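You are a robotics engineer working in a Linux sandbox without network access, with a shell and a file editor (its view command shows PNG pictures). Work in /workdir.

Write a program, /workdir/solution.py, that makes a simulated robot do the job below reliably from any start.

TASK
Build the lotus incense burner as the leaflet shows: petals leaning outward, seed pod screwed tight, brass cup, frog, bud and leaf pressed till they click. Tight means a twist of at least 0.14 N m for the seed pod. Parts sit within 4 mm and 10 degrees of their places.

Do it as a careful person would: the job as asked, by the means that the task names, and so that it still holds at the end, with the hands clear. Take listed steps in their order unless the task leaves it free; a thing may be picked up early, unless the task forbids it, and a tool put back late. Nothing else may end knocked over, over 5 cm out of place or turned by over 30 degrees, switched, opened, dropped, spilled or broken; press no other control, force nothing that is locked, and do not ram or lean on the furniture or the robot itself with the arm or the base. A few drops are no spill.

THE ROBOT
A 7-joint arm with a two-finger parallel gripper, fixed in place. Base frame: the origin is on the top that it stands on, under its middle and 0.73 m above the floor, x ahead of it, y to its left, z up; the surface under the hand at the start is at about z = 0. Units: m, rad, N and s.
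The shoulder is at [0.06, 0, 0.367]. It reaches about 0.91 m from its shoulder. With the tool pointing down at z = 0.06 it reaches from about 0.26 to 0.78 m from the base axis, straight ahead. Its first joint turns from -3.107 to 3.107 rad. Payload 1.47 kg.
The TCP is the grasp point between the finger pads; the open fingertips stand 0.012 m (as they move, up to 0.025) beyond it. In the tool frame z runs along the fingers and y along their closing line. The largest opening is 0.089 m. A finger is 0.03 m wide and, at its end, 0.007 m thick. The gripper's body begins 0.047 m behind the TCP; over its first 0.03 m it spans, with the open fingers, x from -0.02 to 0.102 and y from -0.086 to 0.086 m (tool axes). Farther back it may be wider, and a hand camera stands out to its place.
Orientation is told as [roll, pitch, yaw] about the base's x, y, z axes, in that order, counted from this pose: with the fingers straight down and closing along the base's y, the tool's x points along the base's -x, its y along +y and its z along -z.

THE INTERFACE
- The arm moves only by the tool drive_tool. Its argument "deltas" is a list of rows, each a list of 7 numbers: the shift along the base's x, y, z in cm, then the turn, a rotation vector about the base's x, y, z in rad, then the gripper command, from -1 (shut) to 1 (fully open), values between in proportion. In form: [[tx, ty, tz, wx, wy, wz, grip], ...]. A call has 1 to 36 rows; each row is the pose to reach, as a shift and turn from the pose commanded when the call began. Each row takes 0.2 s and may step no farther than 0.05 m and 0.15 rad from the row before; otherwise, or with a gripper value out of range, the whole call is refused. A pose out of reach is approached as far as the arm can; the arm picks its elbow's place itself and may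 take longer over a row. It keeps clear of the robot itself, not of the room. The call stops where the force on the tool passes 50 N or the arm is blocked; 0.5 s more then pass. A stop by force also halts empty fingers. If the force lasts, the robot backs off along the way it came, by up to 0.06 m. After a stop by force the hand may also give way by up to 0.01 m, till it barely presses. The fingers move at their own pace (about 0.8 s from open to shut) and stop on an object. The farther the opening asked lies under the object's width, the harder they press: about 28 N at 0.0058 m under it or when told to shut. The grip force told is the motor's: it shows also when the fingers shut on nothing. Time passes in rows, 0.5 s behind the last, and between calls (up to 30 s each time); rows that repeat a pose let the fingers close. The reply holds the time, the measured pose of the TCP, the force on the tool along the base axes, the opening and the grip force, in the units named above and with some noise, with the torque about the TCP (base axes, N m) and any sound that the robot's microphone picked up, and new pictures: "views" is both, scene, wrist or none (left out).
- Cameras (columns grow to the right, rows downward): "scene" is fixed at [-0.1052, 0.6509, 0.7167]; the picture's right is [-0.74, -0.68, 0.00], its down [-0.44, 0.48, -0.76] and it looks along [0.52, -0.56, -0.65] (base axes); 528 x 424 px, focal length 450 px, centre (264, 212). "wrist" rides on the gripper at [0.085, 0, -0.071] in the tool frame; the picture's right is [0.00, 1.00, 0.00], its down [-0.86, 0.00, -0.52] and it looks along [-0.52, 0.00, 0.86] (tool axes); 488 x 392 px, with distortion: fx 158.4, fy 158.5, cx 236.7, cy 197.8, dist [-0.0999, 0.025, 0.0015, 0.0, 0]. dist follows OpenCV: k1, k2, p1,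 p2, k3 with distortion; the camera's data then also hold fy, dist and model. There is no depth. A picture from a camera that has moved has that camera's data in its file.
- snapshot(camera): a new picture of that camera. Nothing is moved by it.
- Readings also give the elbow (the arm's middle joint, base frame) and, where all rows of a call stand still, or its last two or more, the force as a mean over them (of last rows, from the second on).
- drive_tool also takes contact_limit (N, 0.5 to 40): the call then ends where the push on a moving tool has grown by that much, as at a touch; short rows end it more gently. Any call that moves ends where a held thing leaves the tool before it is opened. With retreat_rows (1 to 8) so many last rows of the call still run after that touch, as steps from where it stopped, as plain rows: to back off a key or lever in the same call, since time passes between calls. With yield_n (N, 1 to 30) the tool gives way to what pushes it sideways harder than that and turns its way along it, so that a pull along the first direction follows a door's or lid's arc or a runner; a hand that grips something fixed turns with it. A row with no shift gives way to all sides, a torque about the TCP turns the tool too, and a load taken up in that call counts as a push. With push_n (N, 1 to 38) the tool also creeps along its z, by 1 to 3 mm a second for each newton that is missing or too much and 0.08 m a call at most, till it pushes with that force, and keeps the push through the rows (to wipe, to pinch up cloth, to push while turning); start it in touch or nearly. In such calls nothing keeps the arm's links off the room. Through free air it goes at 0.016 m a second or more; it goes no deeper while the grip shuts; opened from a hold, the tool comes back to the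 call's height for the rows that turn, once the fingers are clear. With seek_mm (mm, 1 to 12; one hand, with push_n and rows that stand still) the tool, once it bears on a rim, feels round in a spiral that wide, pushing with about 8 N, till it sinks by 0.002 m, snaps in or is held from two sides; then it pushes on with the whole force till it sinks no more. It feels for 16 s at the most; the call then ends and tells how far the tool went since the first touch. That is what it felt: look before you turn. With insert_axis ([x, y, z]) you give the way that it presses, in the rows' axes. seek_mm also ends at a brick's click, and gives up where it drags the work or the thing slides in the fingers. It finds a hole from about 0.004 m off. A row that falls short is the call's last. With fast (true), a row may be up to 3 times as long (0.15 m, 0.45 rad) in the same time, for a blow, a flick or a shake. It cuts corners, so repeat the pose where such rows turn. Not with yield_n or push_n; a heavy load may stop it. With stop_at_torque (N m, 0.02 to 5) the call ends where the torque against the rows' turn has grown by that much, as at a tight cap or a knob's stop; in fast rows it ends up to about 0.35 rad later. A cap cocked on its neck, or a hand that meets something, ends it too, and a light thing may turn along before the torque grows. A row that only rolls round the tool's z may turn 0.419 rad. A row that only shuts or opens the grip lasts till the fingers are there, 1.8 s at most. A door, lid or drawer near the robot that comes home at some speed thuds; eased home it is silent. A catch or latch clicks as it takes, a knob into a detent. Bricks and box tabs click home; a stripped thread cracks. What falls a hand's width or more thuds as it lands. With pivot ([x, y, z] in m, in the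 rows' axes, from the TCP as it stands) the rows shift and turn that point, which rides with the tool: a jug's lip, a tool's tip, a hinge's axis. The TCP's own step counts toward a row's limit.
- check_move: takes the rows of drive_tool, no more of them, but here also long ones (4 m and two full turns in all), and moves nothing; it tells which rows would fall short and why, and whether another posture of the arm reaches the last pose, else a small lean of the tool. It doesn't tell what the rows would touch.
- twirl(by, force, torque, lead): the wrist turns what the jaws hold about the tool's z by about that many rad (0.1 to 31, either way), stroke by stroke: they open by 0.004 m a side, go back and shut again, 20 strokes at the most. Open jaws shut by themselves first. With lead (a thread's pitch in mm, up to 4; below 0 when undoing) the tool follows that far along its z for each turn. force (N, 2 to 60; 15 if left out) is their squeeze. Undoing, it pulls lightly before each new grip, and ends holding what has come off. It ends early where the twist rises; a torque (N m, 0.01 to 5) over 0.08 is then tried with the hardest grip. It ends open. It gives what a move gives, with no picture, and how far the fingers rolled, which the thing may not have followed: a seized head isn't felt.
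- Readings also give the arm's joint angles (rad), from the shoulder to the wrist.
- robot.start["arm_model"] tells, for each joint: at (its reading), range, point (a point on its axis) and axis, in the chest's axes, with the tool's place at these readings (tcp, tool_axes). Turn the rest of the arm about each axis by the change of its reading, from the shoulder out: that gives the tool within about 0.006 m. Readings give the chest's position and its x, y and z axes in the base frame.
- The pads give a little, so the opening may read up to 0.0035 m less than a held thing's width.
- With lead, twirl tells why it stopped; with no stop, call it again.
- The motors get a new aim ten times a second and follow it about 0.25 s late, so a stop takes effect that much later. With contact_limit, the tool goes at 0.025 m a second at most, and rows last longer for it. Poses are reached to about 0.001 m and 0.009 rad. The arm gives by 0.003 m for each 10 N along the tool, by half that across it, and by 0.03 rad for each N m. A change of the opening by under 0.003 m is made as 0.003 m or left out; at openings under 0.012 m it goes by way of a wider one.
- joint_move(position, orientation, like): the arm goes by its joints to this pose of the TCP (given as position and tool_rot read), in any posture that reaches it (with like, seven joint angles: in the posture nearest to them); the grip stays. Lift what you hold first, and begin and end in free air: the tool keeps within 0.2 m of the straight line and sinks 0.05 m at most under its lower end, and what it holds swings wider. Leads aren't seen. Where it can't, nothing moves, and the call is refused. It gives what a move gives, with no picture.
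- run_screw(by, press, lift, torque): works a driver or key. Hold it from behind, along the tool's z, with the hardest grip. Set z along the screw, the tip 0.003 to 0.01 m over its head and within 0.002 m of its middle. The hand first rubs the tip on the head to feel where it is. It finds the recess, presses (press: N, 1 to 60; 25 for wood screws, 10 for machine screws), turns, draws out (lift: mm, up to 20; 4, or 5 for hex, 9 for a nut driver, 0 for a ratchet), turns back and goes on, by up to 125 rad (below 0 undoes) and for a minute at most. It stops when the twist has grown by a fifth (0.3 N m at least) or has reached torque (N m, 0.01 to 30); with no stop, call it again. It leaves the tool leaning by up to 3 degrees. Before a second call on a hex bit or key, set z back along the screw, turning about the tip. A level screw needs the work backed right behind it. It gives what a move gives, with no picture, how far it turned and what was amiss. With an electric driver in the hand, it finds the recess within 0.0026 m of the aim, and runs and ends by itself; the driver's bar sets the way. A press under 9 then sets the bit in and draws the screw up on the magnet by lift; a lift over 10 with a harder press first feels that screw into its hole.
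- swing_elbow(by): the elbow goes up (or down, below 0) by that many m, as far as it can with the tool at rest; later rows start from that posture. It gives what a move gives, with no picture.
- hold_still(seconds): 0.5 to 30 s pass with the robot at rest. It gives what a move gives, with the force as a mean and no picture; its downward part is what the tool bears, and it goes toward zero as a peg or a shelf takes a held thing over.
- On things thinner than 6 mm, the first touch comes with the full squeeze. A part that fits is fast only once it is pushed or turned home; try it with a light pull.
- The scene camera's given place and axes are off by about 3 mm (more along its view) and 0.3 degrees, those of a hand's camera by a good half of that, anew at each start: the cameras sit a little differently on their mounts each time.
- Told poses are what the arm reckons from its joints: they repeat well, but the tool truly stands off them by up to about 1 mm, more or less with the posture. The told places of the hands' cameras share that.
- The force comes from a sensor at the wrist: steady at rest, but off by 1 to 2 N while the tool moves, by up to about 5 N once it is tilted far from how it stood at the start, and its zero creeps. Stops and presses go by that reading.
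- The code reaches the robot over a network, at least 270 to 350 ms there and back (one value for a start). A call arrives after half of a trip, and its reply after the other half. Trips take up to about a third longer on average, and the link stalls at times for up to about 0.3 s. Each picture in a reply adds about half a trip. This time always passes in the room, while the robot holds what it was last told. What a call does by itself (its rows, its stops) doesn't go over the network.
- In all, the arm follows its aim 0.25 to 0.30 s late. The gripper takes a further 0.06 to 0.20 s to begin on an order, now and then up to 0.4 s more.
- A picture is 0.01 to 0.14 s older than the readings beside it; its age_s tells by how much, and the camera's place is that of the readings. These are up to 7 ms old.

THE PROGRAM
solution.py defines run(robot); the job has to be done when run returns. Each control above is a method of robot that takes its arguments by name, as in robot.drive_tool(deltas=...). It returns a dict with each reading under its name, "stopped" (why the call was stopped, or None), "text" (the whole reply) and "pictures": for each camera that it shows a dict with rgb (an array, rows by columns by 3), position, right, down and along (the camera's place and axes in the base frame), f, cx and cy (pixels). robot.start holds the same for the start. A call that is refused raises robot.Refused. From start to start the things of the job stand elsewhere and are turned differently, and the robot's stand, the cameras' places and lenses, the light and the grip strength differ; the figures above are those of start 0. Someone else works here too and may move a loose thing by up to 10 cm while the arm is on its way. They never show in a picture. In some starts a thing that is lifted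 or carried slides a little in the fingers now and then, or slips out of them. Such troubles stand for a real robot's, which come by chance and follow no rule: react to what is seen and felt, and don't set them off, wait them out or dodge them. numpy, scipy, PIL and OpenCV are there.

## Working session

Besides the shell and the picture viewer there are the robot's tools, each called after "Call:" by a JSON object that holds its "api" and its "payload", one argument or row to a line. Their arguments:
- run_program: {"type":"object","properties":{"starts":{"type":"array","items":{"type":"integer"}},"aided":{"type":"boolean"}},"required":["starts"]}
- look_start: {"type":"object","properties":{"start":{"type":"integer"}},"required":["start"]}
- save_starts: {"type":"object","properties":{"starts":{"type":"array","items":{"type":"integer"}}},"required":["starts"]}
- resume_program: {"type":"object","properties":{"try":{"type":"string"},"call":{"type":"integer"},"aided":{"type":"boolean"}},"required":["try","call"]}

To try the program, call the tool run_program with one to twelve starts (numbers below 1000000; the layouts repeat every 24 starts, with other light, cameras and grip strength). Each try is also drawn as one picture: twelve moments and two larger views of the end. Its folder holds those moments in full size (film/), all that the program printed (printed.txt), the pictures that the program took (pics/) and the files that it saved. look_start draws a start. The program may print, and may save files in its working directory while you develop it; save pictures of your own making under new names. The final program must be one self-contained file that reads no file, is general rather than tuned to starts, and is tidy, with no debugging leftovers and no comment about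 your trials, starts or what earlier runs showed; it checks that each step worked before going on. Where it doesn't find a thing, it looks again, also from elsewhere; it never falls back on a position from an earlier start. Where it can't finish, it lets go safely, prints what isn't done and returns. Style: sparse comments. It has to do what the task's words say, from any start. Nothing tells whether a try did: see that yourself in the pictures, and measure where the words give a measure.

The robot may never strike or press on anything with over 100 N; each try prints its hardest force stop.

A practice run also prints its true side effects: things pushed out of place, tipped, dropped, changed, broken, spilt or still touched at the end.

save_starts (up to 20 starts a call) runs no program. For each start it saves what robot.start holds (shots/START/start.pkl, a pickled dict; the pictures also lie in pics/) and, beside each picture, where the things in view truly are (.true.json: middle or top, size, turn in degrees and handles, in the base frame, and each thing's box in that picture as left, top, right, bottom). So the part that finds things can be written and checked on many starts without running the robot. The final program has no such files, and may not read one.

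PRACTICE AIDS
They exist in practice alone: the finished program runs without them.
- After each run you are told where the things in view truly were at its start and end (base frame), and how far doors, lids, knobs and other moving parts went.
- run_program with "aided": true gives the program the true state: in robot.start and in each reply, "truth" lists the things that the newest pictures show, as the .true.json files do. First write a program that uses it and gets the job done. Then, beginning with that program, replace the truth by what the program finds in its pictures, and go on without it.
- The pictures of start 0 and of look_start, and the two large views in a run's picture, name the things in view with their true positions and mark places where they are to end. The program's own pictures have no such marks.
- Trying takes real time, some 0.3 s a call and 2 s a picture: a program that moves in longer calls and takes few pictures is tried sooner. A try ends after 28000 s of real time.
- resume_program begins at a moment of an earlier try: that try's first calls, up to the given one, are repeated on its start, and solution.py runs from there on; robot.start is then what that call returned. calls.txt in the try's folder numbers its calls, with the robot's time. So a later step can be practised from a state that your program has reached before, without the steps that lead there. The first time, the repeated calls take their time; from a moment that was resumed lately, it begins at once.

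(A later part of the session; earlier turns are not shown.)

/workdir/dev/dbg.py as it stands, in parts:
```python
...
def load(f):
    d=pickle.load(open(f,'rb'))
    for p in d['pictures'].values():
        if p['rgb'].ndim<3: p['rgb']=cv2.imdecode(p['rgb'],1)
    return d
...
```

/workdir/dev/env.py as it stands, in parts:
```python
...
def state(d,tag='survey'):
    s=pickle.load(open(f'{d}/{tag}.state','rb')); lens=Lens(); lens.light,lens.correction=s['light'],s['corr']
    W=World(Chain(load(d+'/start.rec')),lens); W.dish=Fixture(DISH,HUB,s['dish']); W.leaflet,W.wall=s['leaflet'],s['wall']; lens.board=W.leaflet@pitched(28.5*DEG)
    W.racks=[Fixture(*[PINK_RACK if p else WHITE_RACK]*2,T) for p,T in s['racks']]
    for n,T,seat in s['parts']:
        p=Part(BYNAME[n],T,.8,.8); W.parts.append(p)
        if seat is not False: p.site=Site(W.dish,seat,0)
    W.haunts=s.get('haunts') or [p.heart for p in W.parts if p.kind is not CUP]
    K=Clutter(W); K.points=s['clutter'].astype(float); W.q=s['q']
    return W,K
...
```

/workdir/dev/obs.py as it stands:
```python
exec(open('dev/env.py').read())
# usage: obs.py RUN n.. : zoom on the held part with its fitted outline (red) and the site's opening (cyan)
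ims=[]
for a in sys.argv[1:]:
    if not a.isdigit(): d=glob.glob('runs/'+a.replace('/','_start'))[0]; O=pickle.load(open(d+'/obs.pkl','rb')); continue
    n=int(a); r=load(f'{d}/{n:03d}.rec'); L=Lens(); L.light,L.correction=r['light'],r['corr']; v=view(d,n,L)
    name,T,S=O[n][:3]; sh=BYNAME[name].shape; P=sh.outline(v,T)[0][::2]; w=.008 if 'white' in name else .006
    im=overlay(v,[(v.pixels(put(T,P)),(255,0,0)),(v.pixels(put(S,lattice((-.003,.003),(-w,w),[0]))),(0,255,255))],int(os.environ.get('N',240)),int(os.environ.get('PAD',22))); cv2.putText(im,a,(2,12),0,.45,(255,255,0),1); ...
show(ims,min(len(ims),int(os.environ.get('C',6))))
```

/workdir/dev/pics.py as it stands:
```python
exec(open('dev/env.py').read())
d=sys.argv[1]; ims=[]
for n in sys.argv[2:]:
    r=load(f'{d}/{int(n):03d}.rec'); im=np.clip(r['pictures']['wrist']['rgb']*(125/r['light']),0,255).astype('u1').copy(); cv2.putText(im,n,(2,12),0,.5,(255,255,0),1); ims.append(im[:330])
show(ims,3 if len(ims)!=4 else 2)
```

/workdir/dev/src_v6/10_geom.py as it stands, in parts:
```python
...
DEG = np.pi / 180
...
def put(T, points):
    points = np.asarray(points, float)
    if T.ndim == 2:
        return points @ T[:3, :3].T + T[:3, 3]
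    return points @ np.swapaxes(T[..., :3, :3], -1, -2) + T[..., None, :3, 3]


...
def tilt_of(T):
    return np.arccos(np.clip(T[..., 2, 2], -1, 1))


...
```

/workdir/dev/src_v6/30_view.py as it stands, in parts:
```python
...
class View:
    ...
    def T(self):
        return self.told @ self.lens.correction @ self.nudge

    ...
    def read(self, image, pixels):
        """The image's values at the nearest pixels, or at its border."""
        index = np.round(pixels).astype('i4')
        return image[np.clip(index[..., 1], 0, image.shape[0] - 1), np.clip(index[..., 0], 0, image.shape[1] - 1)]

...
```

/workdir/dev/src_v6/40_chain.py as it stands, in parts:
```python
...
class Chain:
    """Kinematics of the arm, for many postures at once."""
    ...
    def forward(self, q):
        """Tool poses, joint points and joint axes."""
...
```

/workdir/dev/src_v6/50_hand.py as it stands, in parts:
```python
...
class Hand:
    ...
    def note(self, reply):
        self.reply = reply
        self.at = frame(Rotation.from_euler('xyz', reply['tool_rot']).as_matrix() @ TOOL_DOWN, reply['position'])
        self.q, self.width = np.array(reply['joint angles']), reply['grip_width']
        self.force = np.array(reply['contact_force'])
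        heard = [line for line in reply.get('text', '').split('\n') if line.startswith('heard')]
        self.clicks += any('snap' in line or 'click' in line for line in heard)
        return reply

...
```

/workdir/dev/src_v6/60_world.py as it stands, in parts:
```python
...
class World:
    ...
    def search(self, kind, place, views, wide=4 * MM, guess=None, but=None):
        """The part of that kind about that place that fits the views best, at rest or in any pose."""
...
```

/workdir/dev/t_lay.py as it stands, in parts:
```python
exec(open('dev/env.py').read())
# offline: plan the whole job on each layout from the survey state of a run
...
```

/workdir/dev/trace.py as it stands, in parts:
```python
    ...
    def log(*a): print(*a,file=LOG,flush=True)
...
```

```bash
cd /workdir; export OMP_NUM_THREADS=1; cat > /tmp/q.py <<'E'
exec(open('dev/env.py').read())
for s,ns in ((73,(304,306,307,308,309,310,320,340,352,353,354)),(74,(229,230,231,251,252,325,326,327,328)),(75,(359,360,361,386,387,410,411,441,442,443,444,446,447,448,621,622,623,624,625,626,627))):
    d=f'runs/030_start{s}'; ch=Chain(load(d+'/start.rec')); print(s,ch.foot, ch.low,ch.high)
    for n in ns:
        r=load(f'{d}/{n:03d}.rec'); q=np.array(r['joint angles']); T=ch.forward(q[None])[0][0]
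        print(' ',n,q,(T[:3,3]*1000).astype(int),'r',int(norm((T[:3,3]-ch.foot)[:2])*1000),'lean',int(180-tilt_of(T)/DEG),'cam r',int(norm((put(T,(.117,0,-.057))-ch.foot)[:2])*1000))
E
python /tmp/q.py
```

```text
73 [0.06 0.   0.  ] [-3.05 -2.02 -3.05 -0.05 -3.05 -1.66 -3.05] [3.05 2.06 3.05 3.16 3.05 3.11 3.05]
  304 [-2.01 -0.56  1.41  2.88 -2.09 -0.64  2.27] [234 -49 122] r 181 lean 0 cam r 292
  306 [-0.48 -0.22 -0.01  2.53  0.02  1.08  1.68] [ 330 -139  231] r 304 lean 14 cam r 324
  307 [-0.48 -0.22 -0.01  2.53  0.02  1.08  1.68] [ 330 -139  231] r 304 lean 14 cam r 324
  308 [-1.68 -0.78  0.98  2.8  -2.32 -0.95  2.47] [245 -52 207] r 193 lean 3 cam r 299
  309 [-1.7  -0.79  0.99  2.81 -2.33 -0.98  2.46] [238 -52 207] r 185 lean 2 cam r 294
  310 [-1.64 -0.73  0.94  2.79 -2.41 -0.94  2.54] [235 -53 212] r 184 lean 1 cam r 293
  320 [ 0.59  0.23 -1.08  2.68 -2.67 -0.53 -0.22] [233 -48 122] r 180 lean 7 cam r 93
  340 [-1.13 -0.16 -0.03  2.59  0.4   1.16 -1.74] [ 232 -207  210] r 269 lean 31 cam r 340
  352 [ 0.31  0.27  0.08  2.45 -0.3   0.42  1.68] [450 155 111] r 420 lean 6 cam r 453
  353 [-1.44 -0.73  0.9   2.84 -2.15 -0.76  2.5 ] [300 -39 203] r 243 lean 16 cam r 328
  354 [-1.36 -0.74  0.72  2.83 -2.38 -0.83  2.62] [264 -49 223] r 210 lean 12 cam r 302
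74 [0.06 0.   0.  ] [-3.05 -2.02 -3.05 -0.05 -3.05 -1.66 -3.05] [3.05 2.06 3.05 3.16 3.05 3.11 3.05]
  229 [-0.31  0.18 -0.03  2.49  0.23  0.78  0.27] [377 -84 118] r 328 lean 19 cam r 444
  230 [-2.03 -0.89  0.59  2.96  0.87  1.13  1.24] [ 141 -237  230] r 250 lean 18 cam r 218
  231 [-1.38  0.09  0.1   2.52  0.24  0.83  0.71] [ 182 -301  143] r 325 lean 19 cam r 412
  251 [-0.26  1.12 -1.02  2.3  -0.18  0.65  2.13] [ -37 -407  105] r 419 lean 63 cam r 420
  252 [-1.86 -0.84  0.55  2.99  0.76  1.   -1.74] [ 142 -230  216] r 245 lean 12 cam r 308
  325 [-1.81  0.26 -0.09  2.46  0.08  0.41  1.16] [ -75 -393  111] r 416 lean 0 cam r 468
  326 [-2.69  0.78  2.03  2.75  2.3  -1.   -2.29] [ 152 -172  203] r 195 lean 0 cam r 310
  327 [-2.65  0.98  2.21  2.64  2.39 -1.32 -2.25] [ 151 -174  278] r 196 lean 0 cam r 311
  328 [ 0.55 -0.48 -1.35  2.9   2.08 -0.53 -2.17] [ 148 -172  120] r 194 lean 3 cam r 303
75 [0.06 0.   0.  ] [-3.05 -2.02 -3.05 -0.05 -3.05 -1.66 -3.05] [3.05 2.06 3.05 3.16 3.05 3.11 3.05]
  359 [-0.33  0.42 -0.01  2.28  0.11  0.43 -1.09] [ 498 -151   90] r 463 lean 2 cam r 536
  360 [-0.32  0.27 -0.02  2.28  0.09  0.58 -1.06] [ 497 -151  149] r 463 lean 2 cam r 536
  361 [-0.32  0.14 -0.03  2.24  0.07  0.75 -1.04] [ 498 -152  210] r 464 lean 2 cam r 536
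  386 [-0.35  0.21  1.06  2.7  -0.56  0.41 -0.48] [291 237 106] r 332 lean 1 cam r 416
  387 [-1.2   0.31  1.94  2.69 -0.52  0.66 -0.5 ] [291 238 167] r 332 lean 1 cam r 417
  410 [ 1.15  0.3   0.04  2.33  0.19  0.56 -2.17] [209 411 120] r 438 lean 6 cam r 407
  411 [-0.82 -0.58  0.56  2.84 -2.6  -0.83  1.76] [227  26 218] r 169 lean 6 cam r 270
  441 [ 1.    0.14  0.15  2.55  0.37  0.63 -2.39] [173 333 124] r 352 lean 15 cam r 327
  442 [-1.94  0.95  2.25  2.88 -0.69  1.44 -2.87] [232  35 210] r 176 lean 18 cam r 102
  443 [-1.94  0.95  2.25  2.88 -0.69  1.44 -2.87] [232  35 210] r 176 lean 18 cam r 102
  444 [-1.94  0.95  2.25  2.88 -0.69  1.44 -2.87] [232  35 210] r 176 lean 18 cam r 102
  446 [-1.94  0.95  2.25  2.88 -0.69  1.44 -2.87] [232  35 210] r 176 lean 18 cam r 102
  447 [-1.94  0.95  2.25  2.88 -0.69  1.44 -2.87] [232  35 210] r 176 lean 18 cam r 102
  448 [ 1.    0.3  -0.01  2.23  0.36  0.84 -2.51] [248 376 141] r 421 lean 18 cam r 380
  621 [ 1.16  0.26  0.07  2.43 -0.09  0.47  0.26] [199 391 112] r 415 lean 1 cam r 531
  622 [-0.41 -0.54  0.73  2.87 -2.39 -0.69  2.66] [206 131 189] r 197 lean 9 cam r 292
  623 [-0.32 -0.64  0.62  2.77 -2.57 -0.89  2.86] [202 121 239] r 187 lean 7 cam r 285
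  624 [-0.32 -0.64  0.62  2.77 -2.57 -0.89  2.86] [202 121 239] r 187 lean 7 cam r 285
  625 [-0.32 -0.64  0.62  2.77 -2.57 -0.89  2.86] [202 121 239] r 187 lean 7 cam r 285
  626 [-0.32 -0.64  0.62  2.77 -2.57 -0.89  2.86] [202 121 239] r 187 lean 7 cam r 285
  627 [-0.3  -0.63  0.57  2.74 -2.7  -0.95  3.  ] [199  96 251] r 169 lean 3 cam r 272
```

```bash
cd /workdir; awk '/TICK pink petal.*t933/{f=1} f' runs/030_start72/log.txt | cut -c1-100 | head -175
```

```text
TICK pink petal #168 c402 t933
#171 c406 t940 white petal 303,333,20 t2 y-2 m0.91 v2
  plan -0.2 dish 250,64,26 t0 y142 lean 7 6 pad 0,0,13  in 0s
  held #174 w44.7 s0.85 -0.9,0.1,13.4 2,2,-2
   #175 h79.1 -0.8,-1.6 r -1.0,1.4,2.2 s64 f90 F 1,-1,-0 
   #176 h34.5 0.1,0.7 r -0.1,-0.2,-0.1 s66 f84 F 1,-1,0 
   #177 h16.8 -0.5,-0.9 r -0.5,0.5,0.3 s64 f86 F 1,-0,0 
   #178 h14.2 0.3,-0.4 r -0.0,0.4,-0.1 s63 f86 F 1,-0,0 L3
   #179 h16.1 0.3,-0.3 r -0.0,0.4,-0.1 s62 f85 F 0,-1,-0 
   #180 h12.6 -0.9,-0.3 r -0.1,-0.1,-0.1 s58 f87 F 1,-1,0 L3
   #181 h16.1 0.0,0.2 r -0.1,-0.2,-0.1 s59 f86 F 1,-0,0 
   #182 h12.2 -1.0,-1.1 r -0.2,0.1,-0.0 s58 f85 F 1,-0,0 L3
   #183 h11.8 -0.8,-1.0 r 0.1,-0.0,0.1 s54 f87 F -0,1,2 L5
   #184 h16.3 -0.7,0.3 r 0.1,-0.1,0.1 s59 f86 F 1,-0,-0 
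   #185 h12.3 -0.7,-0.2 r 0.1,-0.1,0.1 s55 f85 F 1,-0,0 L3
   #186 h16.1 -0.7,0.2 r 0.1,-0.1,0.1 s60 f87 F 0,-1,0 
   #187 h13.9 1.7,-0.6 r 0.1,-0.1,0.1 s56 f84 F 0,-0,1 L3
   #188 h15.8 1.9,-0.2 r 0.0,-0.4,0.2 s53 f86 F 0,-0,0 
   #189 h12.2 -1.0,-0.6 r 0.1,0.3,0.1 s54 f86 F 0,-0,0 L3
   #190 h12.3 -1.0,-0.4 r 0.1,0.3,0.1 s52 f86 F 0,-0,1 L5
   #191 h16.2 -1.6,-0.4 r 0.1,0.3,0.1 s58 f87 F 1,-0,0 
   #192 h13.8 1.0,0.8 r -0.5,-0.1,0.0 s58 f86 F 0,-0,1 L3
   #193 h15.8 1.0,0.8 r -0.5,-0.2,0.1 s60 f86 F 0,-1,0 
   #194 h12.0 -0.3,-1.0 r 0.1,0.3,-0.4 s60 f86 F 1,-1,-0 L3
   #195 h11.5 -0.3,-1.1 r 0.1,0.3,-0.4 s54 f85 F 1,-1,0 L5
   #196 h10.8 0.2,-1.3 r 0.1,0.3,-1.6 s60 f85 F 1,-0,1 L9
   #197 h15.6 0.1,-1.1 r 0.1,0.3,-1.5 s61 f85 F 0,-0,-0 
   #198 h13.4 -1.8,0.1 r 0.2,0.2,0.1 s63 f86 F 0,-1,0 L3
   #199 h15.6 -1.8,0.4 r 0.2,0.2,0.1 s60 f85 F 0,-0,0 
   #200 h13.5 1.9,0.5 r -0.4,-0.2,0.0 s61 f87 F 1,-1,1 L3
   #201 h16.1 1.9,0.8 r -0.4,-0.3,0.2 s57 f85 F 1,-1,0 
! #201 c460 advance the white petal does not go in
  replan -0.3 dish 248,10,28 t0 y-146 lean None 3 pad -0,1,13  in 0s
   #203 h80.4 0.5,0.4 r 0.2,0.6,-0.3 s63 f88 F 1,-1,0 
   #204 h34.6 1.1,0.4 r 0.2,-1.0,0.0 s71 f93 F 1,-1,1 
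   #205 h16.9 0.7,-1.6 r -0.6,-0.7,0.2 s76 f91 F 0,-0,0 
   #206 h11.3 0.4,0.4 r -0.2,-0.1,0.3 s73 f85 F -0,-1,1 L3
   #207 h11.2 0.6,0.1 r -0.2,-0.2,0.3 s74 f89 F -0,-2,2 L5
   #208 h11.2 0.6,-0.2 r -0.1,-0.2,0.8 s74 f87 F -1,-2,2 L9
   #209 h14.4 -0.3,-0.2 r 0.1,-0.2,1.3 s72 f89 F 1,-1,0 
   #210 h11.4 0.2,-0.2 r 0.0,0.3,0.2 s70 f86 F -0,0,3 L3
   #211 h11.3 0.6,-0.3 r 0.1,0.2,0.2 s70 f87 F 0,-1,0 L5
   #212 h11.3 0.3,-0.2 r 0.1,0.2,0.8 s72 f86 F -0,-1,1 L9
   #213 h14.8 -0.8,-0.3 r 0.3,0.2,1.3 s72 f90 F 0,-1,0 
   #214 h11.4 0.2,-1.0 r -0.2,0.1,0.3 s70 f87 F 0,-0,0 L3
   #215 h11.4 0.4,-1.1 r -0.1,0.1,0.3 s71 f88 F -0,-1,3 L5
   #216 h11.4 0.3,-1.2 r -0.0,-0.1,0.4 s68 f87 F 0,-0,0 L9
   #217 h14.5 -0.4,-1.4 r 0.1,-0.1,0.9 s70 f90 F 0,-1,0 
   #218 h11.4 0.4,0.3 r -0.4,-0.3,0.1 s71 f88 F -0,-1,1 L3
   #219 h11.3 0.7,0.1 r -0.4,-0.3,0.2 s72 f89 F -1,-1,4 L5
   #220 h10.9 1.1,0.1 r -0.2,-0.7,1.1 s71 f88 F -2,-3,2 L9
   #221 h15.4 -0.8,-0.4 r -0.2,-0.2,1.6 s72 f90 F 0,-1,0 
   #222 h10.3 1.8,-0.3 r -0.1,-0.1,0.0 s70 f86 F 0,-1,0 L3
   #223 h10.1 2.2,-0.2 r -0.1,-0.2,0.0 s72 f85 F 0,-1,1 L5
   #224 h10.0 2.5,-0.3 r 0.0,-0.4,0.9 s72 f86 F 0,-1,1 L9
   #225 h15.1 2.0,-1.0 r 0.0,0.1,1.5 s75 f87 F 0,-1,0 
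   #226 h11.5 -0.8,-0.4 r -0.0,0.0,-0.1 s72 f89 F 0,-1,0 L3
   #227 h11.1 -1.5,-0.5 r 0.0,0.0,-0.1 s71 f91 F 0,-0,0 L5
   #228 h10.9 -1.7,-1.1 r 0.1,-0.4,1.0 s68 f90 F 0,-0,0 L9
   #229 h15.3 -2.1,-2.1 r -0.1,-0.3,1.7 s70 f90 F 0,-1,0 
   #230 h10.5 0.6,0.7 r -0.1,0.2,-0.1 s64 f88 F 0,-1,0 L3
   #231 h10.2 1.0,1.1 r -0.1,0.1,-0.1 s66 f88 F 0,-1,0 L5
   #232 h9.6 0.2,0.4 r -0.2,0.1,1.1 s52 f86 F 0,-0,0 L9
   #233 h15.8 0.1,0.1 r -0.0,0.1,1.1 s35 f90 F 0,-0,0 
   #234 h9.4 0.9,-1.1 r -0.0,0.1,0.1 s29 f85 F 0,-1,0 L3
   #235 h8.2 1.0,-1.4 r -0.0,0.1,0.1 s32 f87 F 0,-1,0 L5
   #236 h11.6 -7.7,0.3 r 1.9,15.3,1.2 s33 f84 F 0,-1,0 L5
   #237 h16.1 -7.7,0.8 r 2.1,15.4,1.3 s87 f88 F 0,-1,0 
   #238 h11.4 -1.8,1.1 r 0.1,-0.0,0.2 s88 f72 F 0,-0,1 L3
   #239 h11.3 -1.8,1.2 r 0.1,0.1,0.2 s85 f76 F 0,0,1 L5
   #240 h10.8 -1.8,0.2 r -0.2,0.2,-0.9 s84 f76 F -1,-2,5 L9
   #241 h13.8 -3.2,-0.0 r -0.2,0.3,-0.8 s85 f76 F 0,-1,0 
   #242 h9.2 2.1,1.1 r 0.4,-0.0,-0.3 s86 f80 F 0,-1,1 L3
   #243 h9.1 2.1,1.1 r 0.4,0.0,-0.3 s84 f81 F 0,-0,1 L5
   #244 h7.8 4.4,1.1 r 0.5,-0.8,-1.7 s71 f82 F -2,-2,5 L9
   #245 h5.1 7.3,-0.2 r 0.4,-0.8,-0.9 s31 f84 F -0,-2,2 L9
   #246 h3.7 8.6,-0.3 r 0.5,-0.8,-1.7 s31 f81 F -0,-1,2 L9
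   #247 h0.9 10.9,0.8 r 0.5,-1.2,-0.7 s30 f74 F 0,-1,1 L9
  seated #248 s0.28 m0.20/0.91 -0.1,-0.4,-0.5 r 3.6,0.0,-6.2
  seated #250 s0.29 m0.17/0.84 -0.1,-0.2,7.6 r 4.1,-1.4,3.1
#251 c531 t1181 white petal 241,4,33 t71 y-133 m0.84 v2
  plan 7.8 spot 352,-207,32 t52 y80 lean 5 15 pad -0,0,18  in 4s
! #250 c536 advance the grip is out of reach
  seated #252 s0.30 m0.17/0.85 -0.2,-0.1,6.0 r 2.7,-2.5,4.2
#253 c544 t1212 white petal 242,4,33 t71 y-134 m0.85 v2
#255 c549 t1224 white petal 135,315,9 t51 y6 m0.91 v2
  plan 2.3 rack 303,332,20 t0 y0 lean 51 0 pad -10,0,18  in 2s
  held #258 w45.2 s0.93 -10.6,0.2,17.7 -0,0,-0
   #259 h79.3 -0.4,0.2 r 0.4,1.1,-0.1 s82 f95 F 0,-1,-0 
   #260 h35.2 0.1,-0.2 r 0.3,0.7,0.4 s83 f91 F 0,-1,0 
   #261 h17.0 0.6,-0.6 r -0.1,-1.1,-0.0 s79 f90 F 0,-1,0 
   #262 h0.9 -0.1,0.2 r -0.1,-0.3,-0.0 s90 f88 F 0,-1,0 L3
   #263 h0.9 -0.2,0.1 r -0.2,-0.3,0.0 s92 f89 F 0,-1,0 L5
  seated #266 s0.90 m0.94/0.95 0.6,0.2,0.4 r 0.4,0.5,-0.0
#267 c576 t1279 white petal 304,332,20 t1 y0 m0.94 v2
  plan -0.7 dish 249,10,26 t0 y-146 lean 6 6 pad 0,0,16  in 0s
  held #270 w45.2 s0.89 -0.8,0.1,15.9 0,3,-1
   #271 h79.9 -2.6,1.0 r 0.2,2.9,0.6 s88 f87 F -0,-1,-0 
   #272 h34.6 0.3,-0.3 r 0.2,0.3,-0.1 s88 f87 F -0,-1,0 
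   #273 h19.0 -1.1,-0.4 r -0.8,0.4,0.3 s89 f93 F 0,-0,1 L5
   #274 h9.2 -0.0,-0.8 r -0.4,0.6,0.4 s81 f87 F 0,-1,-0 L3
   #275 h9.1 -0.5,-0.5 r -0.4,0.6,0.4 s81 f87 F -0,-1,0 L5
   #276 h7.1 -0.6,-0.2 r 0.1,1.5,-0.6 s79 f88 F -0,-2,0 L9
   #277 h5.3 1.2,-1.8 r -0.0,1.1,-0.8 s81 f86 F -1,-1,0 L9
   #278 h5.1 1.3,-1.9 r -0.0,1.4,-1.8 s78 f86 F -2,-4,5 L9
   #279 h13.3 1.2,-1.7 r -0.0,1.2,-2.4 s80 f89 F -2,-3,-1 
   #280 h11.3 1.1,-0.5 r -0.0,-0.4,-0.2 s84 f89 F -2,-2,-1 L3
   #281 h6.0 1.1,-0.6 r -0.0,-0.3,-0.2 s84 f88 F -3,-3,2 L5
   #282 h6.0 1.1,-0.3 r 0.0,-0.3,-0.2 s83 f86 F -3,-4,3 L5
   #283 h6.0 1.0,0.6 r 0.0,-0.3,0.5 s83 f85 F -2,-1,1 L9
   #284 h15.3 0.9,1.7 r 0.1,-0.3,0.5 s87 f90 F -0,-1,0 
   #285 h8.8 0.8,-0.6 r 0.0,0.1,-0.0 s83 f88 F -1,-2,-0 L3
   #286 h6.1 0.8,-0.8 r -0.0,0.2,0.0 s83 f88 F -1,-2,0 L5
   #287 h6.1 0.8,-0.9 r -0.0,0.2,-0.0 s82 f88 F -0,-1,0 L5
   #288 h6.0 0.8,-0.9 r 0.0,0.1,0.4 s83 f87 F -1,-2,4 L9
   #289 h14.5 0.5,-2.2 r -0.2,0.1,1.3 s86 f90 F -2,-3,0 
   #290 h6.4 -0.4,0.4 r 0.1,0.4,0.2 s84 f88 F -3,-4,3 L3
   #291 h6.4 -0.3,0.5 r 0.0,0.4,0.3 s84 f88 F -3,-3,3 L5
   #292 h6.4 -0.3,0.5 r -0.2,0.6,0.7 s84 f87 F -4,-4,6 L9
   #293 h13.6 -0.8,0.1 r -0.2,0.3,1.2 s86 f90 F -2,-2,-1 
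   #294 h6.9 0.5,0.4 r 0.4,0.5,0.3 s87 f88 F -0,-1,0 L3
   #295 h6.7 0.6,0.5 r 0.3,0.5,0.3 s84 f88 F -0,-1,0 L5
   #296 h4.5 2.3,0.4 r 0.1,-0.3,1.1 s71 f85 F -3,-2,2 L9
   #297 h2.5 3.9,0.7 r 0.1,-0.3,0.6 s49 f83 F -1,-2,0 L9
   #298 h1.3 4.7,-0.3 r 0.1,-0.2,-0.4 s29 f85 F -3,-4,4 L9
  seated #299 s0.18 m0.10/0.94 -0.1,0.1,0.2 r -3.3,-1.5,5.5
  seated #301 s0.28 m0.19/0.43 -0.3,-0.1,10.6 r 2.0,2.1,0.2
! #301 forgot white petal 249,10,27 t0 y-146
! #301 c636 advance the white petal is not where it was
#304 c642 t1420 white petal 525,288,10 t51 y15 m0.93 v2
  plan 6.0 rack 303,332,20 t0 y-180 lean 15 36 pad 10,0,19  in 2s
  held #307 w45.2 s0.94 10.2,0.2,19.2 1,1,-0
   #308 h79.5 -2.1,-0.4 r -1.2,1.9,-0.2 s83 f93 F -0,-1,-0 
   #309 h34.7 0.4,-0.6 r -0.1,-0.3,-0.1 s87 f95 F -0,-1,-0 
   #310 h17.1 -1.0,0.7 r 0.2,0.4,-0.3 s90 f84 F -0,-1,-0 
   #311 h14.2 -0.3,-0.6 r -0.1,-0.4,0.2 s88 f86 F -1,-1,0 L3
   #312 h16.3 -0.5,-0.6 r -0.3,-0.1,-0.0 s89 f87 F -1,-1,-0 
   #313 h14.5 -0.0,0.1 r -0.1,0.1,-0.0 s89 f92 F -1,-1,0 L3
   #314 h16.7 -0.4,0.1 r -0.2,0.4,-0.0 s91 f87 F -1,-0,-0 
   #315 h14.6 0.6,-0.3 r 0.2,0.1,-0.0 s90 f92 F -1,-1,1 L3
   #316 h16.5 -0.2,-0.9 r 0.0,-0.0,-0.0 s86 f84 F -1,-1,-0 
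   #317 h14.6 -0.6,1.6 r 0.1,-0.0,-0.1 s86 f91 F -1,-1,0 L3
   #318 h16.6 -0.6,1.6 r 0.0,0.0,-0.0 s90 f85 F -1,-1,-0 
   #319 h14.7 1.4,-0.7 r -0.0,0.0,-0.0 s89 f91 F -1,-1,0 L3
   #320 h16.7 1.3,-0.7 r 0.0,0.2,0.1 s87 f84 F -1,-1,-0 
   #321 h2.3 -1.7,-0.7 r -0.1,0.0,0.3 s82 f74 F -0,-1,0 L3
   #322 h2.2 -1.7,-1.2 r -0.1,-0.0,0.4 s81 f78 F -0,-1,1 L5
  seated #325 s0.94 m0.80/0.82 0.7,0.4,1.4 r 0.6,1.9,-0.2
#326 c688 t1514 white petal 302,331,21 t2 y180 m0.80 v2
  plan 0.1 dish 251,65,26 t0 y142 lean 4 6 pad -7,-0,13  out 0s
  held #329 w45.2 s0.64 -6.5,0.0,12.6 -0,-0,0
   #330 h79.3 2.3,-1.0 r 0.0,-1.2,-0.0 s61 f96 F 0,-1,0 
   #331 h34.7 0.7,0.8 r -0.0,-0.9,-0.3 s62 f99 F 0,-2,0 
   #332 h17.0 0.4,-0.2 r -0.3,-0.2,0.2 s64 f100 F -0,-1,0 
   #333 h13.7 0.1,-0.1 r 0.3,-0.0,0.3 s76 f0 F -0,-1,0 L3
   #334 h15.4 -0.1,-0.2 r 0.4,-0.1,0.2 s73 f0 F 0,-1,0 
   #335 h13.1 0.7,0.2 r -0.2,-0.8,-0.2 s70 f0 F -0,-2,1 L3
   #336 h16.4 0.3,-0.0 r -0.2,-0.2,-0.2 s71 f0 F 0,-2,0 
   #337 h14.6 -1.5,0.7 r -0.2,2.5,-0.3 s68 f0 F -1,-2,1 L3
   #338 h15.8 -0.6,0.6 r -0.1,0.8,-0.2 s72 f0 F -0,-2,0 
   #339 h14.7 -1.9,-0.8 r 0.2,4.0,0.2 s76 f0 F -1,-1,1 L3
   #340 h16.9 -2.0,-0.9 r 0.1,4.4,0.1 s75 f0 F -0,-1,0 
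   #341 h15.0 -1.4,0.6 r -0.3,0.7,0.0 s73 f0 F 0,-1,0 L3
   #342 h17.1 -1.6,0.3 r -0.3,0.9,0.1 s76 f0 F -0,-1,-0 
   #343 h2.9 0.5,1.0 r 0.2,0.1,0.2 s77 f0 F -0,-1,1 L3
   #344 h2.9 0.4,0.9 r 0.2,0.2,0.1 s76 f0 F -0,-1,1 L5
   #345 h3.1 0.6,0.9 r 0.4,1.0,0.5 s76 f0 F -1,-1,5 L9
  seated #346 s0.91 m0.94/0.80 -0.0,0.1,0.3 r 0.6,3.5,-0.2
TICK white petal #346 c731 t1601
#349 c736 t1611 white petal 236,419,25 t46 y-74 m0.93 v2
  plan 4.4 rack 303,332,20 t0 y-180 lean 2 42 pad 0,0,20  out 2s
  held #352 w43.5 s0.94 -0.5,0.3,15.7 1,0,-1
  replan 2.1 rack 228,369,20 t0 y0 lean None 43 pad -0,0,16  out 3s
   #354 h79.8 0.6,0.0 r 0.2,0.1,-0.2 s87 f96 F -0,-2,1 
   #355 h35.0 0.7,-0.0 r -0.1,-0.5,-0.0 s86 f96 F -0,-2,0 
```

```bash
cd /workdir; export OMP_NUM_THREADS=1; PAD=40 N=290 C=5 python dev/obs.py 030/72 175 177 182 196 203 206 222 233 236 247; cp view/a.png view/b.png; python dev/pics.py runs/030_start72 182 206 278
```

```text
(no output)
```

View /workdir/view/b.png

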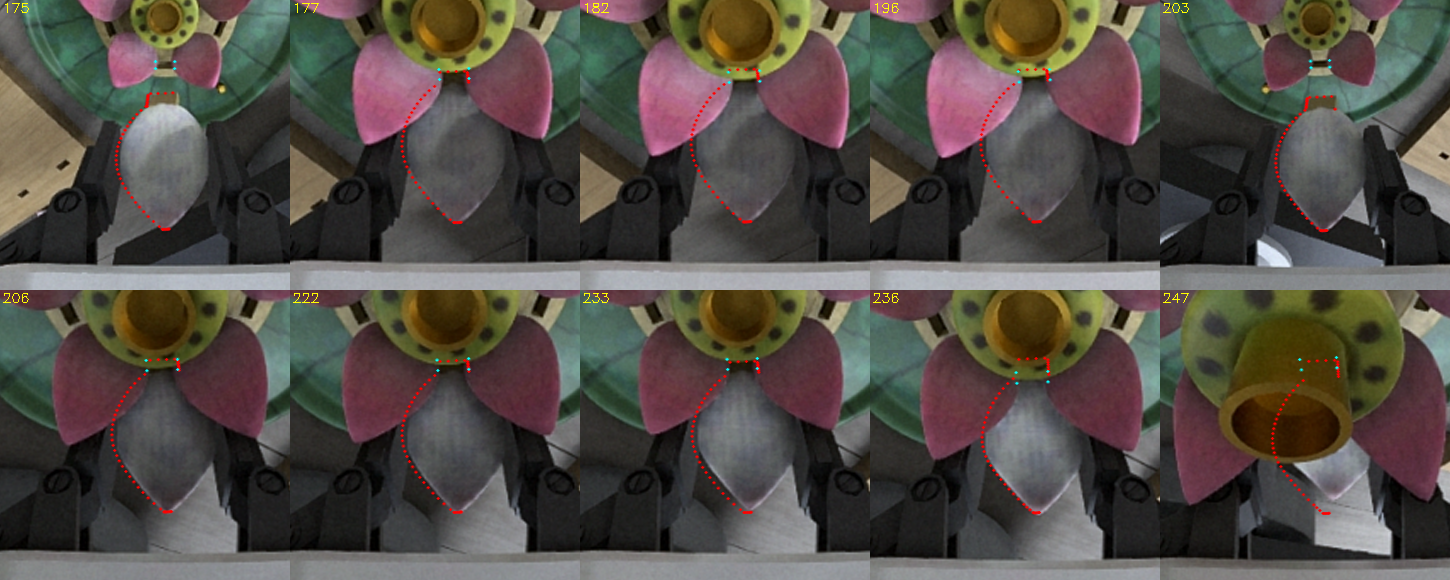

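View /workdir/view/a.png

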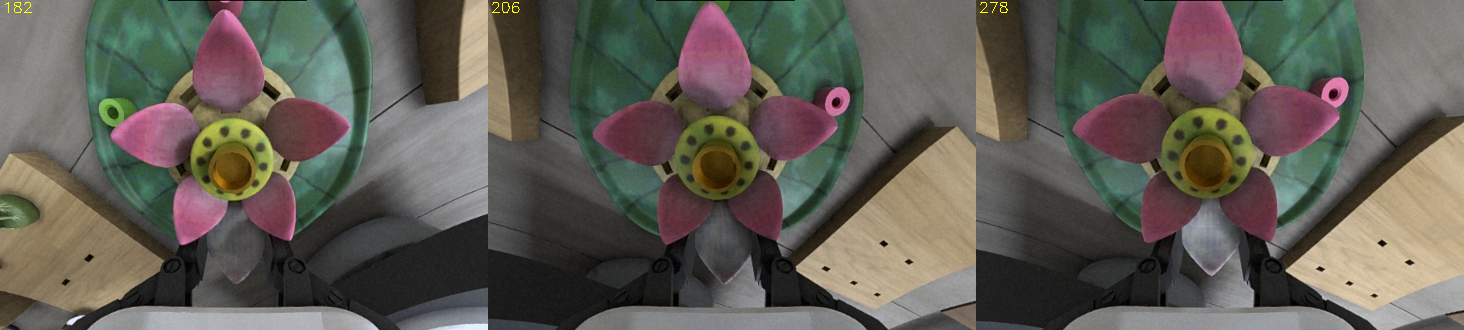

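```bash
cd /workdir; cat > dev/ins.py <<'E'
import sys,re,glob,numpy as np
# ins.py RUN [kind] : one line per insertion
rows=[]
for f in sorted(glob.glob(f'/workdir/runs/{sys.argv[1]}_start*/log.txt')):
    s=f.split('start')[1].split('/')[0]; kind=None; cur=None
    for l in open(f):
        m=re.match(r'#\d+ c\d+ t\d+ ([a-z ]+) -?\d',l)
        if m: kind=m[1]
        m=re.match(r'  (re)?plan (\S+) (\w+) \S+ t\d+ y(\S+) lean \S+ (\d+) pad (\S+) (tab)? ?(\w+)',l)
        if m: cur=dict(s=s,kind=kind,where=m[3],y=m[4],lean=m[5],pad=m[6],io=m[8],obs=[],end='',cost=m[2]); rows.append(cur)
        m=re.match(r'   #(\d+) h(\S+) (\S+) r (\S+) s(\d+) f(\d+) F (\S+) ?(L\d+)?',l)
        if m and cur: cur['obs'].append((int(m[1]),float(m[2]),np.array(m[7].split(','),float),m[8],int(m[5]),int(m[6]),m[3]))
        if cur and not cur['end'] and l.startswith(('TICK','!','#')): cur['end']=l[:4] if l[0]!='!' else l.split('advance')[-1].strip()[-22:]
for r in sorted(rows,key=lambda r:(r['kind'],r['where'],r['io'])):
    o=r['obs']
    if len(o)<3 or r['where']=='spot' or (len(sys.argv)>2 and not re.search(sys.argv[2],r['kind']+' '+r['where'])): continue
    lat=max(np.hypot(*(x[2]-o[0][2])[:2]) for x in o); hs=[x[1] for x in o if x[3]=='L3']
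    print(r['s'],f"#{o[0][0]}",r['kind'][:5],r['where'][0],r['io'],'l'+r['lean'],r['pad'],f"n{len(o)} F{lat:.0f} s{np.median([x[4] for x in o]):.0f} f{np.median([x[5] for x in o]):.0f} h",' '.join(f'{h:.0f}' for h in hs[:10]),'>',o[-1][1],o[-1][6],r['end'].strip()[:22] if r['end'][0]!='#' else '')
E
python dev/ins.py 030 'petal dish'
```

```text
73 #75 pink  d in l18 10,0,17 n5 F1 s72 f87 h 1 > 1.4 -0.1,0.1 TICK
75 #105 pink  d in l16 3,-0,17 n37 F4 s78 f92 h 10 10 12 12 10 12 12 12 10 12 > 16.2 2.2,-0.3 k petal does not go in
75 #143 pink  d in l11 4,0,18 n35 F3 s84 f91 h 12 10 10 12 10 12 12 12 12 11 > 10.7 1.6,0.2 pink petal slipped out
75 #203 pink  d in l6 11,0,19 n5 F0 s83 f90 h 1 > 1.0 0.3,-0.4 TICK
75 #374 pink  d in l24 11,0,20 n5 F2 s89 f89 h 8 > 1.3 0.6,0.7 TICK
76 #89 pink  d in l18 10,0,17 n5 F0 s97 f86 h 1 > 1.4 -0.3,-0.0 TICK
77 #76 pink  d in l24 11,-0,14 n9 F1 s77 f88 h 13 13 10 > 0.5 0.8,-0.3 TICK
72 #55 pink  d out l18 -4,0,17 n5 F1 s78 f88 h 1 > 0.9 0.5,-0.0 TICK
72 #79 pink  d out l12 -11,-0,20 n5 F1 s84 f81 h 1 > 1.3 -0.4,-0.4 TICK
72 #113 pink  d out l12 -4,0,17 n5 F1 s85 f82 h 1 > 1.0 -0.1,0.3 TICK
72 #137 pink  d out l12 -11,0,19 n7 F2 s65 f86 h 11 > 0.8 0.9,0.7 TICK
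72 #163 pink  d out l12 -11,0,20 n5 F1 s82 f81 h 0 > 0.5 -0.2,0.3 TICK
73 #87 pink  d out l18 -10,-0,19 n5 F1 s83 f83 h 2 > 1.5 0.1,0.4 TICK
73 #111 pink  d out l12 -11,0,20 n5 F1 s79 f87 h 0 > 0.4 -0.9,-0.5 TICK
73 #137 pink  d out l18 -11,0,21 n5 F0 s79 f76 h -0 > -0.2 -0.5,0.3 TICK
73 #170 pink  d out l12 -11,0,19 n5 F1 s78 f87 h 1 > 0.9 0.4,0.4 TICK
74 #67 pink  d out l12 -7,-0,17 n5 F0 s85 f86 h 1 > 1.1 0.3,-0.4 TICK
74 #91 pink  d out l0 -11,0,14 n5 F0 s74 f90 h 0 > 0.4 -0.9,-0.2 TICK
74 #126 pink  d out l12 -4,-0,17 n5 F2 s77 f82 h 1 > 0.7 -0.0,-0.0 TICK
74 #181 pink  d out l12 -11,0,19 n5 F1 s74 f87 h 10 > -0.0 -1.0,0.1 TICK
74 #218 pink  d out l12 -11,0,19 n5 F0 s75 f86 h 1 > 0.9 0.1,-0.1 TICK
75 #54 pink  d out l18 -4,0,17 n7 F1 s60 f84 h 11 > 1.1 -0.5,0.9 TICK
75 #271 pink  d out l18 -4,0,17 n5 F1 s69 f79 h 1 > 1.2 0.1,0.2 TICK
75 #348 pink  d out l12 -11,-0,20 n5 F1 s69 f83 h 0 > 0.4 -1.0,-0.1 TICK
76 #54 pink  d out l18 -4,0,17 n5 F1 s84 f86 h 2 > 0.7 -0.4,-0.2 TICK
76 #117 pink  d out l12 -11,0,17 n5 F1 s89 f82 h 0 > 0.5 -0.1,-0.3 TICK
76 #207 pink  d out l12 -11,0,20 n5 F0 s75 f88 h 1 > 0.7 0.1,-0.8 TICK
76 #266 pink  d out l12 -11,-0,19 n5 F1 s84 f88 h 1 > 1.0 0.4,-0.2 TICK
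77 #104 pink  d out l6 -11,-0,17 n5 F0 s72 f87 h 0 > 0.5 -0.9,-0.4 TICK
77 #132 pink  d out l6 -4,-0,14 n5 F0 s68 f88 h 1 > 1.3 -0.2,-0.2 TICK
77 #167 pink  d out l12 -11,-0,19 n5 F0 s75 f81 h 0 > 0.5 -0.3,-0.3 TICK
77 #205 pink  d out l12 -11,-0,19 n5 F0 s65 f85 h 1 > 0.8 0.4,-0.2 TICK
72 #175 white d in l6 0,0,13 n27 F2 s59 f86 h 14 13 12 12 14 12 14 12 13 14 > 16.1 1.9,0.8 e petal does not go in
72 #203 white d in l3 -0,1,13 n45 F4 s71 f87 h 11 11 11 11 10 12 10 9 11 9 > 0.9 10.9,0.8 
72 #271 white d in l6 0,0,16 n28 F5 s83 f88 h 9 11 9 6 7 > 1.3 4.7,-0.3 tal 249,10,27 t0 y-146
72 #366 white d in l6 -0,0,16 n10 F4 s74 f87 h 10 > 0.2 4.6,-1.7 
72 #396 white d in l5 -4,1,21 n5 F1 s96 f72 h 1 > 0.8 0.3,-0.0 TICK
73 #194 white d in l18 4,-0,13 n5 F1 s75 f84 h 6 > 0.1 1.9,0.0 TICK
73 #219 white d in l12 -0,0,13 n7 F0 s81 f84 h 13 1 > 0.8 0.4,-0.4 TICK
73 #236 white d in l4 -7,0,17 n5 F0 s87 f85 h 1 > 1.3 -0.1,-0.1 TICK
73 #268 white d in l42 0,0,16 n5 F1 s72 f84 h 0 > 0.4 0.7,-0.7 TICK
74 #253 white d in l12 -7,2,20 n5 F0 s63 f86 h -0 > -0.6 0.9,0.1 TICK
74 #265 white d in l12 -7,-0,20 n5 F0 s93 f81 h 1 > 0.6 0.2,-0.4 TICK
74 #301 white d in l6 -4,-0,19 n5 F0 s75 f70 h 2 > 1.5 -0.7,-0.4 TICK
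75 #412 white d in l6 0,0,16 n8 F3 s60 f84 h 11 > 1.0 -0.2,-0.8 TICK
75 #481 white d in l6 -0,0,13 n9 F2 s69 f88 h 11 > 2.9 0.7,-0.2 TICK
75 #509 white d in l18 0,0,16 n6 F1 s55 f84 h 10 > 0.5 1.7,-0.2 TICK
75 #542 white d in l6 -4,-0,20 n5 F1 s89 f80 h 1 > 1.1 0.1,-0.1 TICK
75 #597 white d in l18 11,-0,19 n5 F1 s62 f72 h 2 > 0.6 0.4,0.1 TICK
76 #278 white d in l0 4,0,13 n5 F0 s96 f88 h 1 > 1.4 -0.4,0.2 TICK
76 #303 white d in l12 0,0,13 n5 F1 s83 f83 h 1 > 0.9 0.4,-0.0 TICK
76 #329 white d in l6 -0,-0,13 n5 F0 s88 f83 h 0 > -0.8 1.2,-0.5 TICK
76 #354 white d in l6 -0,0,13 n5 F0 s83 f86 h 0 > 0.1 -0.0,-0.9 TICK
77 #217 white d in l12 0,0,13 n6 F0 s66 f85 h 5 > 1.4 0.1,-0.1 TICK
77 #244 white d in l18 -0,-0,16 n5 F1 s65 f85 h 6 > -1.4 1.4,0.1 TICK
77 #256 white d in l6 -4,0,20 n5 F0 s81 f77 h 1 > 0.7 0.7,-0.1 TICK
77 #281 white d in l6 -0,-0,13 n5 F0 s66 f80 h 1 > 0.7 0.4,0.1 TICK
77 #293 white d in l42 -10,0,19 n5 F1 s71 f76 h 6 > 0.5 -0.1,0.3 TICK
72 #330 white d out l6 -7,-0,13 n16 F1 s73 f0 h 14 13 15 15 15 3 > 3.1 0.6,0.9 TICK
73 #292 white d out l12 -11,0,13 n5 F1 s73 f0 h 1 > 0.8 -0.2,-0.1 TICK
74 #231 white d out l19 -1,1,16 n5 F0 s71 f81 h 1 > 0.5 -0.7,-0.3 TICK
74 #289 white d out l12 -11,0,13 n5 F0 s73 f0 h 3 > 2.6 0.4,-0.2 TICK
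75 #460 white d out l18 -0,0,16 n5 F0 s31 f77 h 11 > 10.4 0.0,0.4 al slid in the fingers
75 #467 white d out l15 -3,0,19 n7 F2 s31 f80 h 10 > 1.7 -1.8,0.4 
76 #385 white d out l18 0,-0,16 n6 F1 s73 f76 h 11 > 2.2 -1.2,0.3 TICK
```

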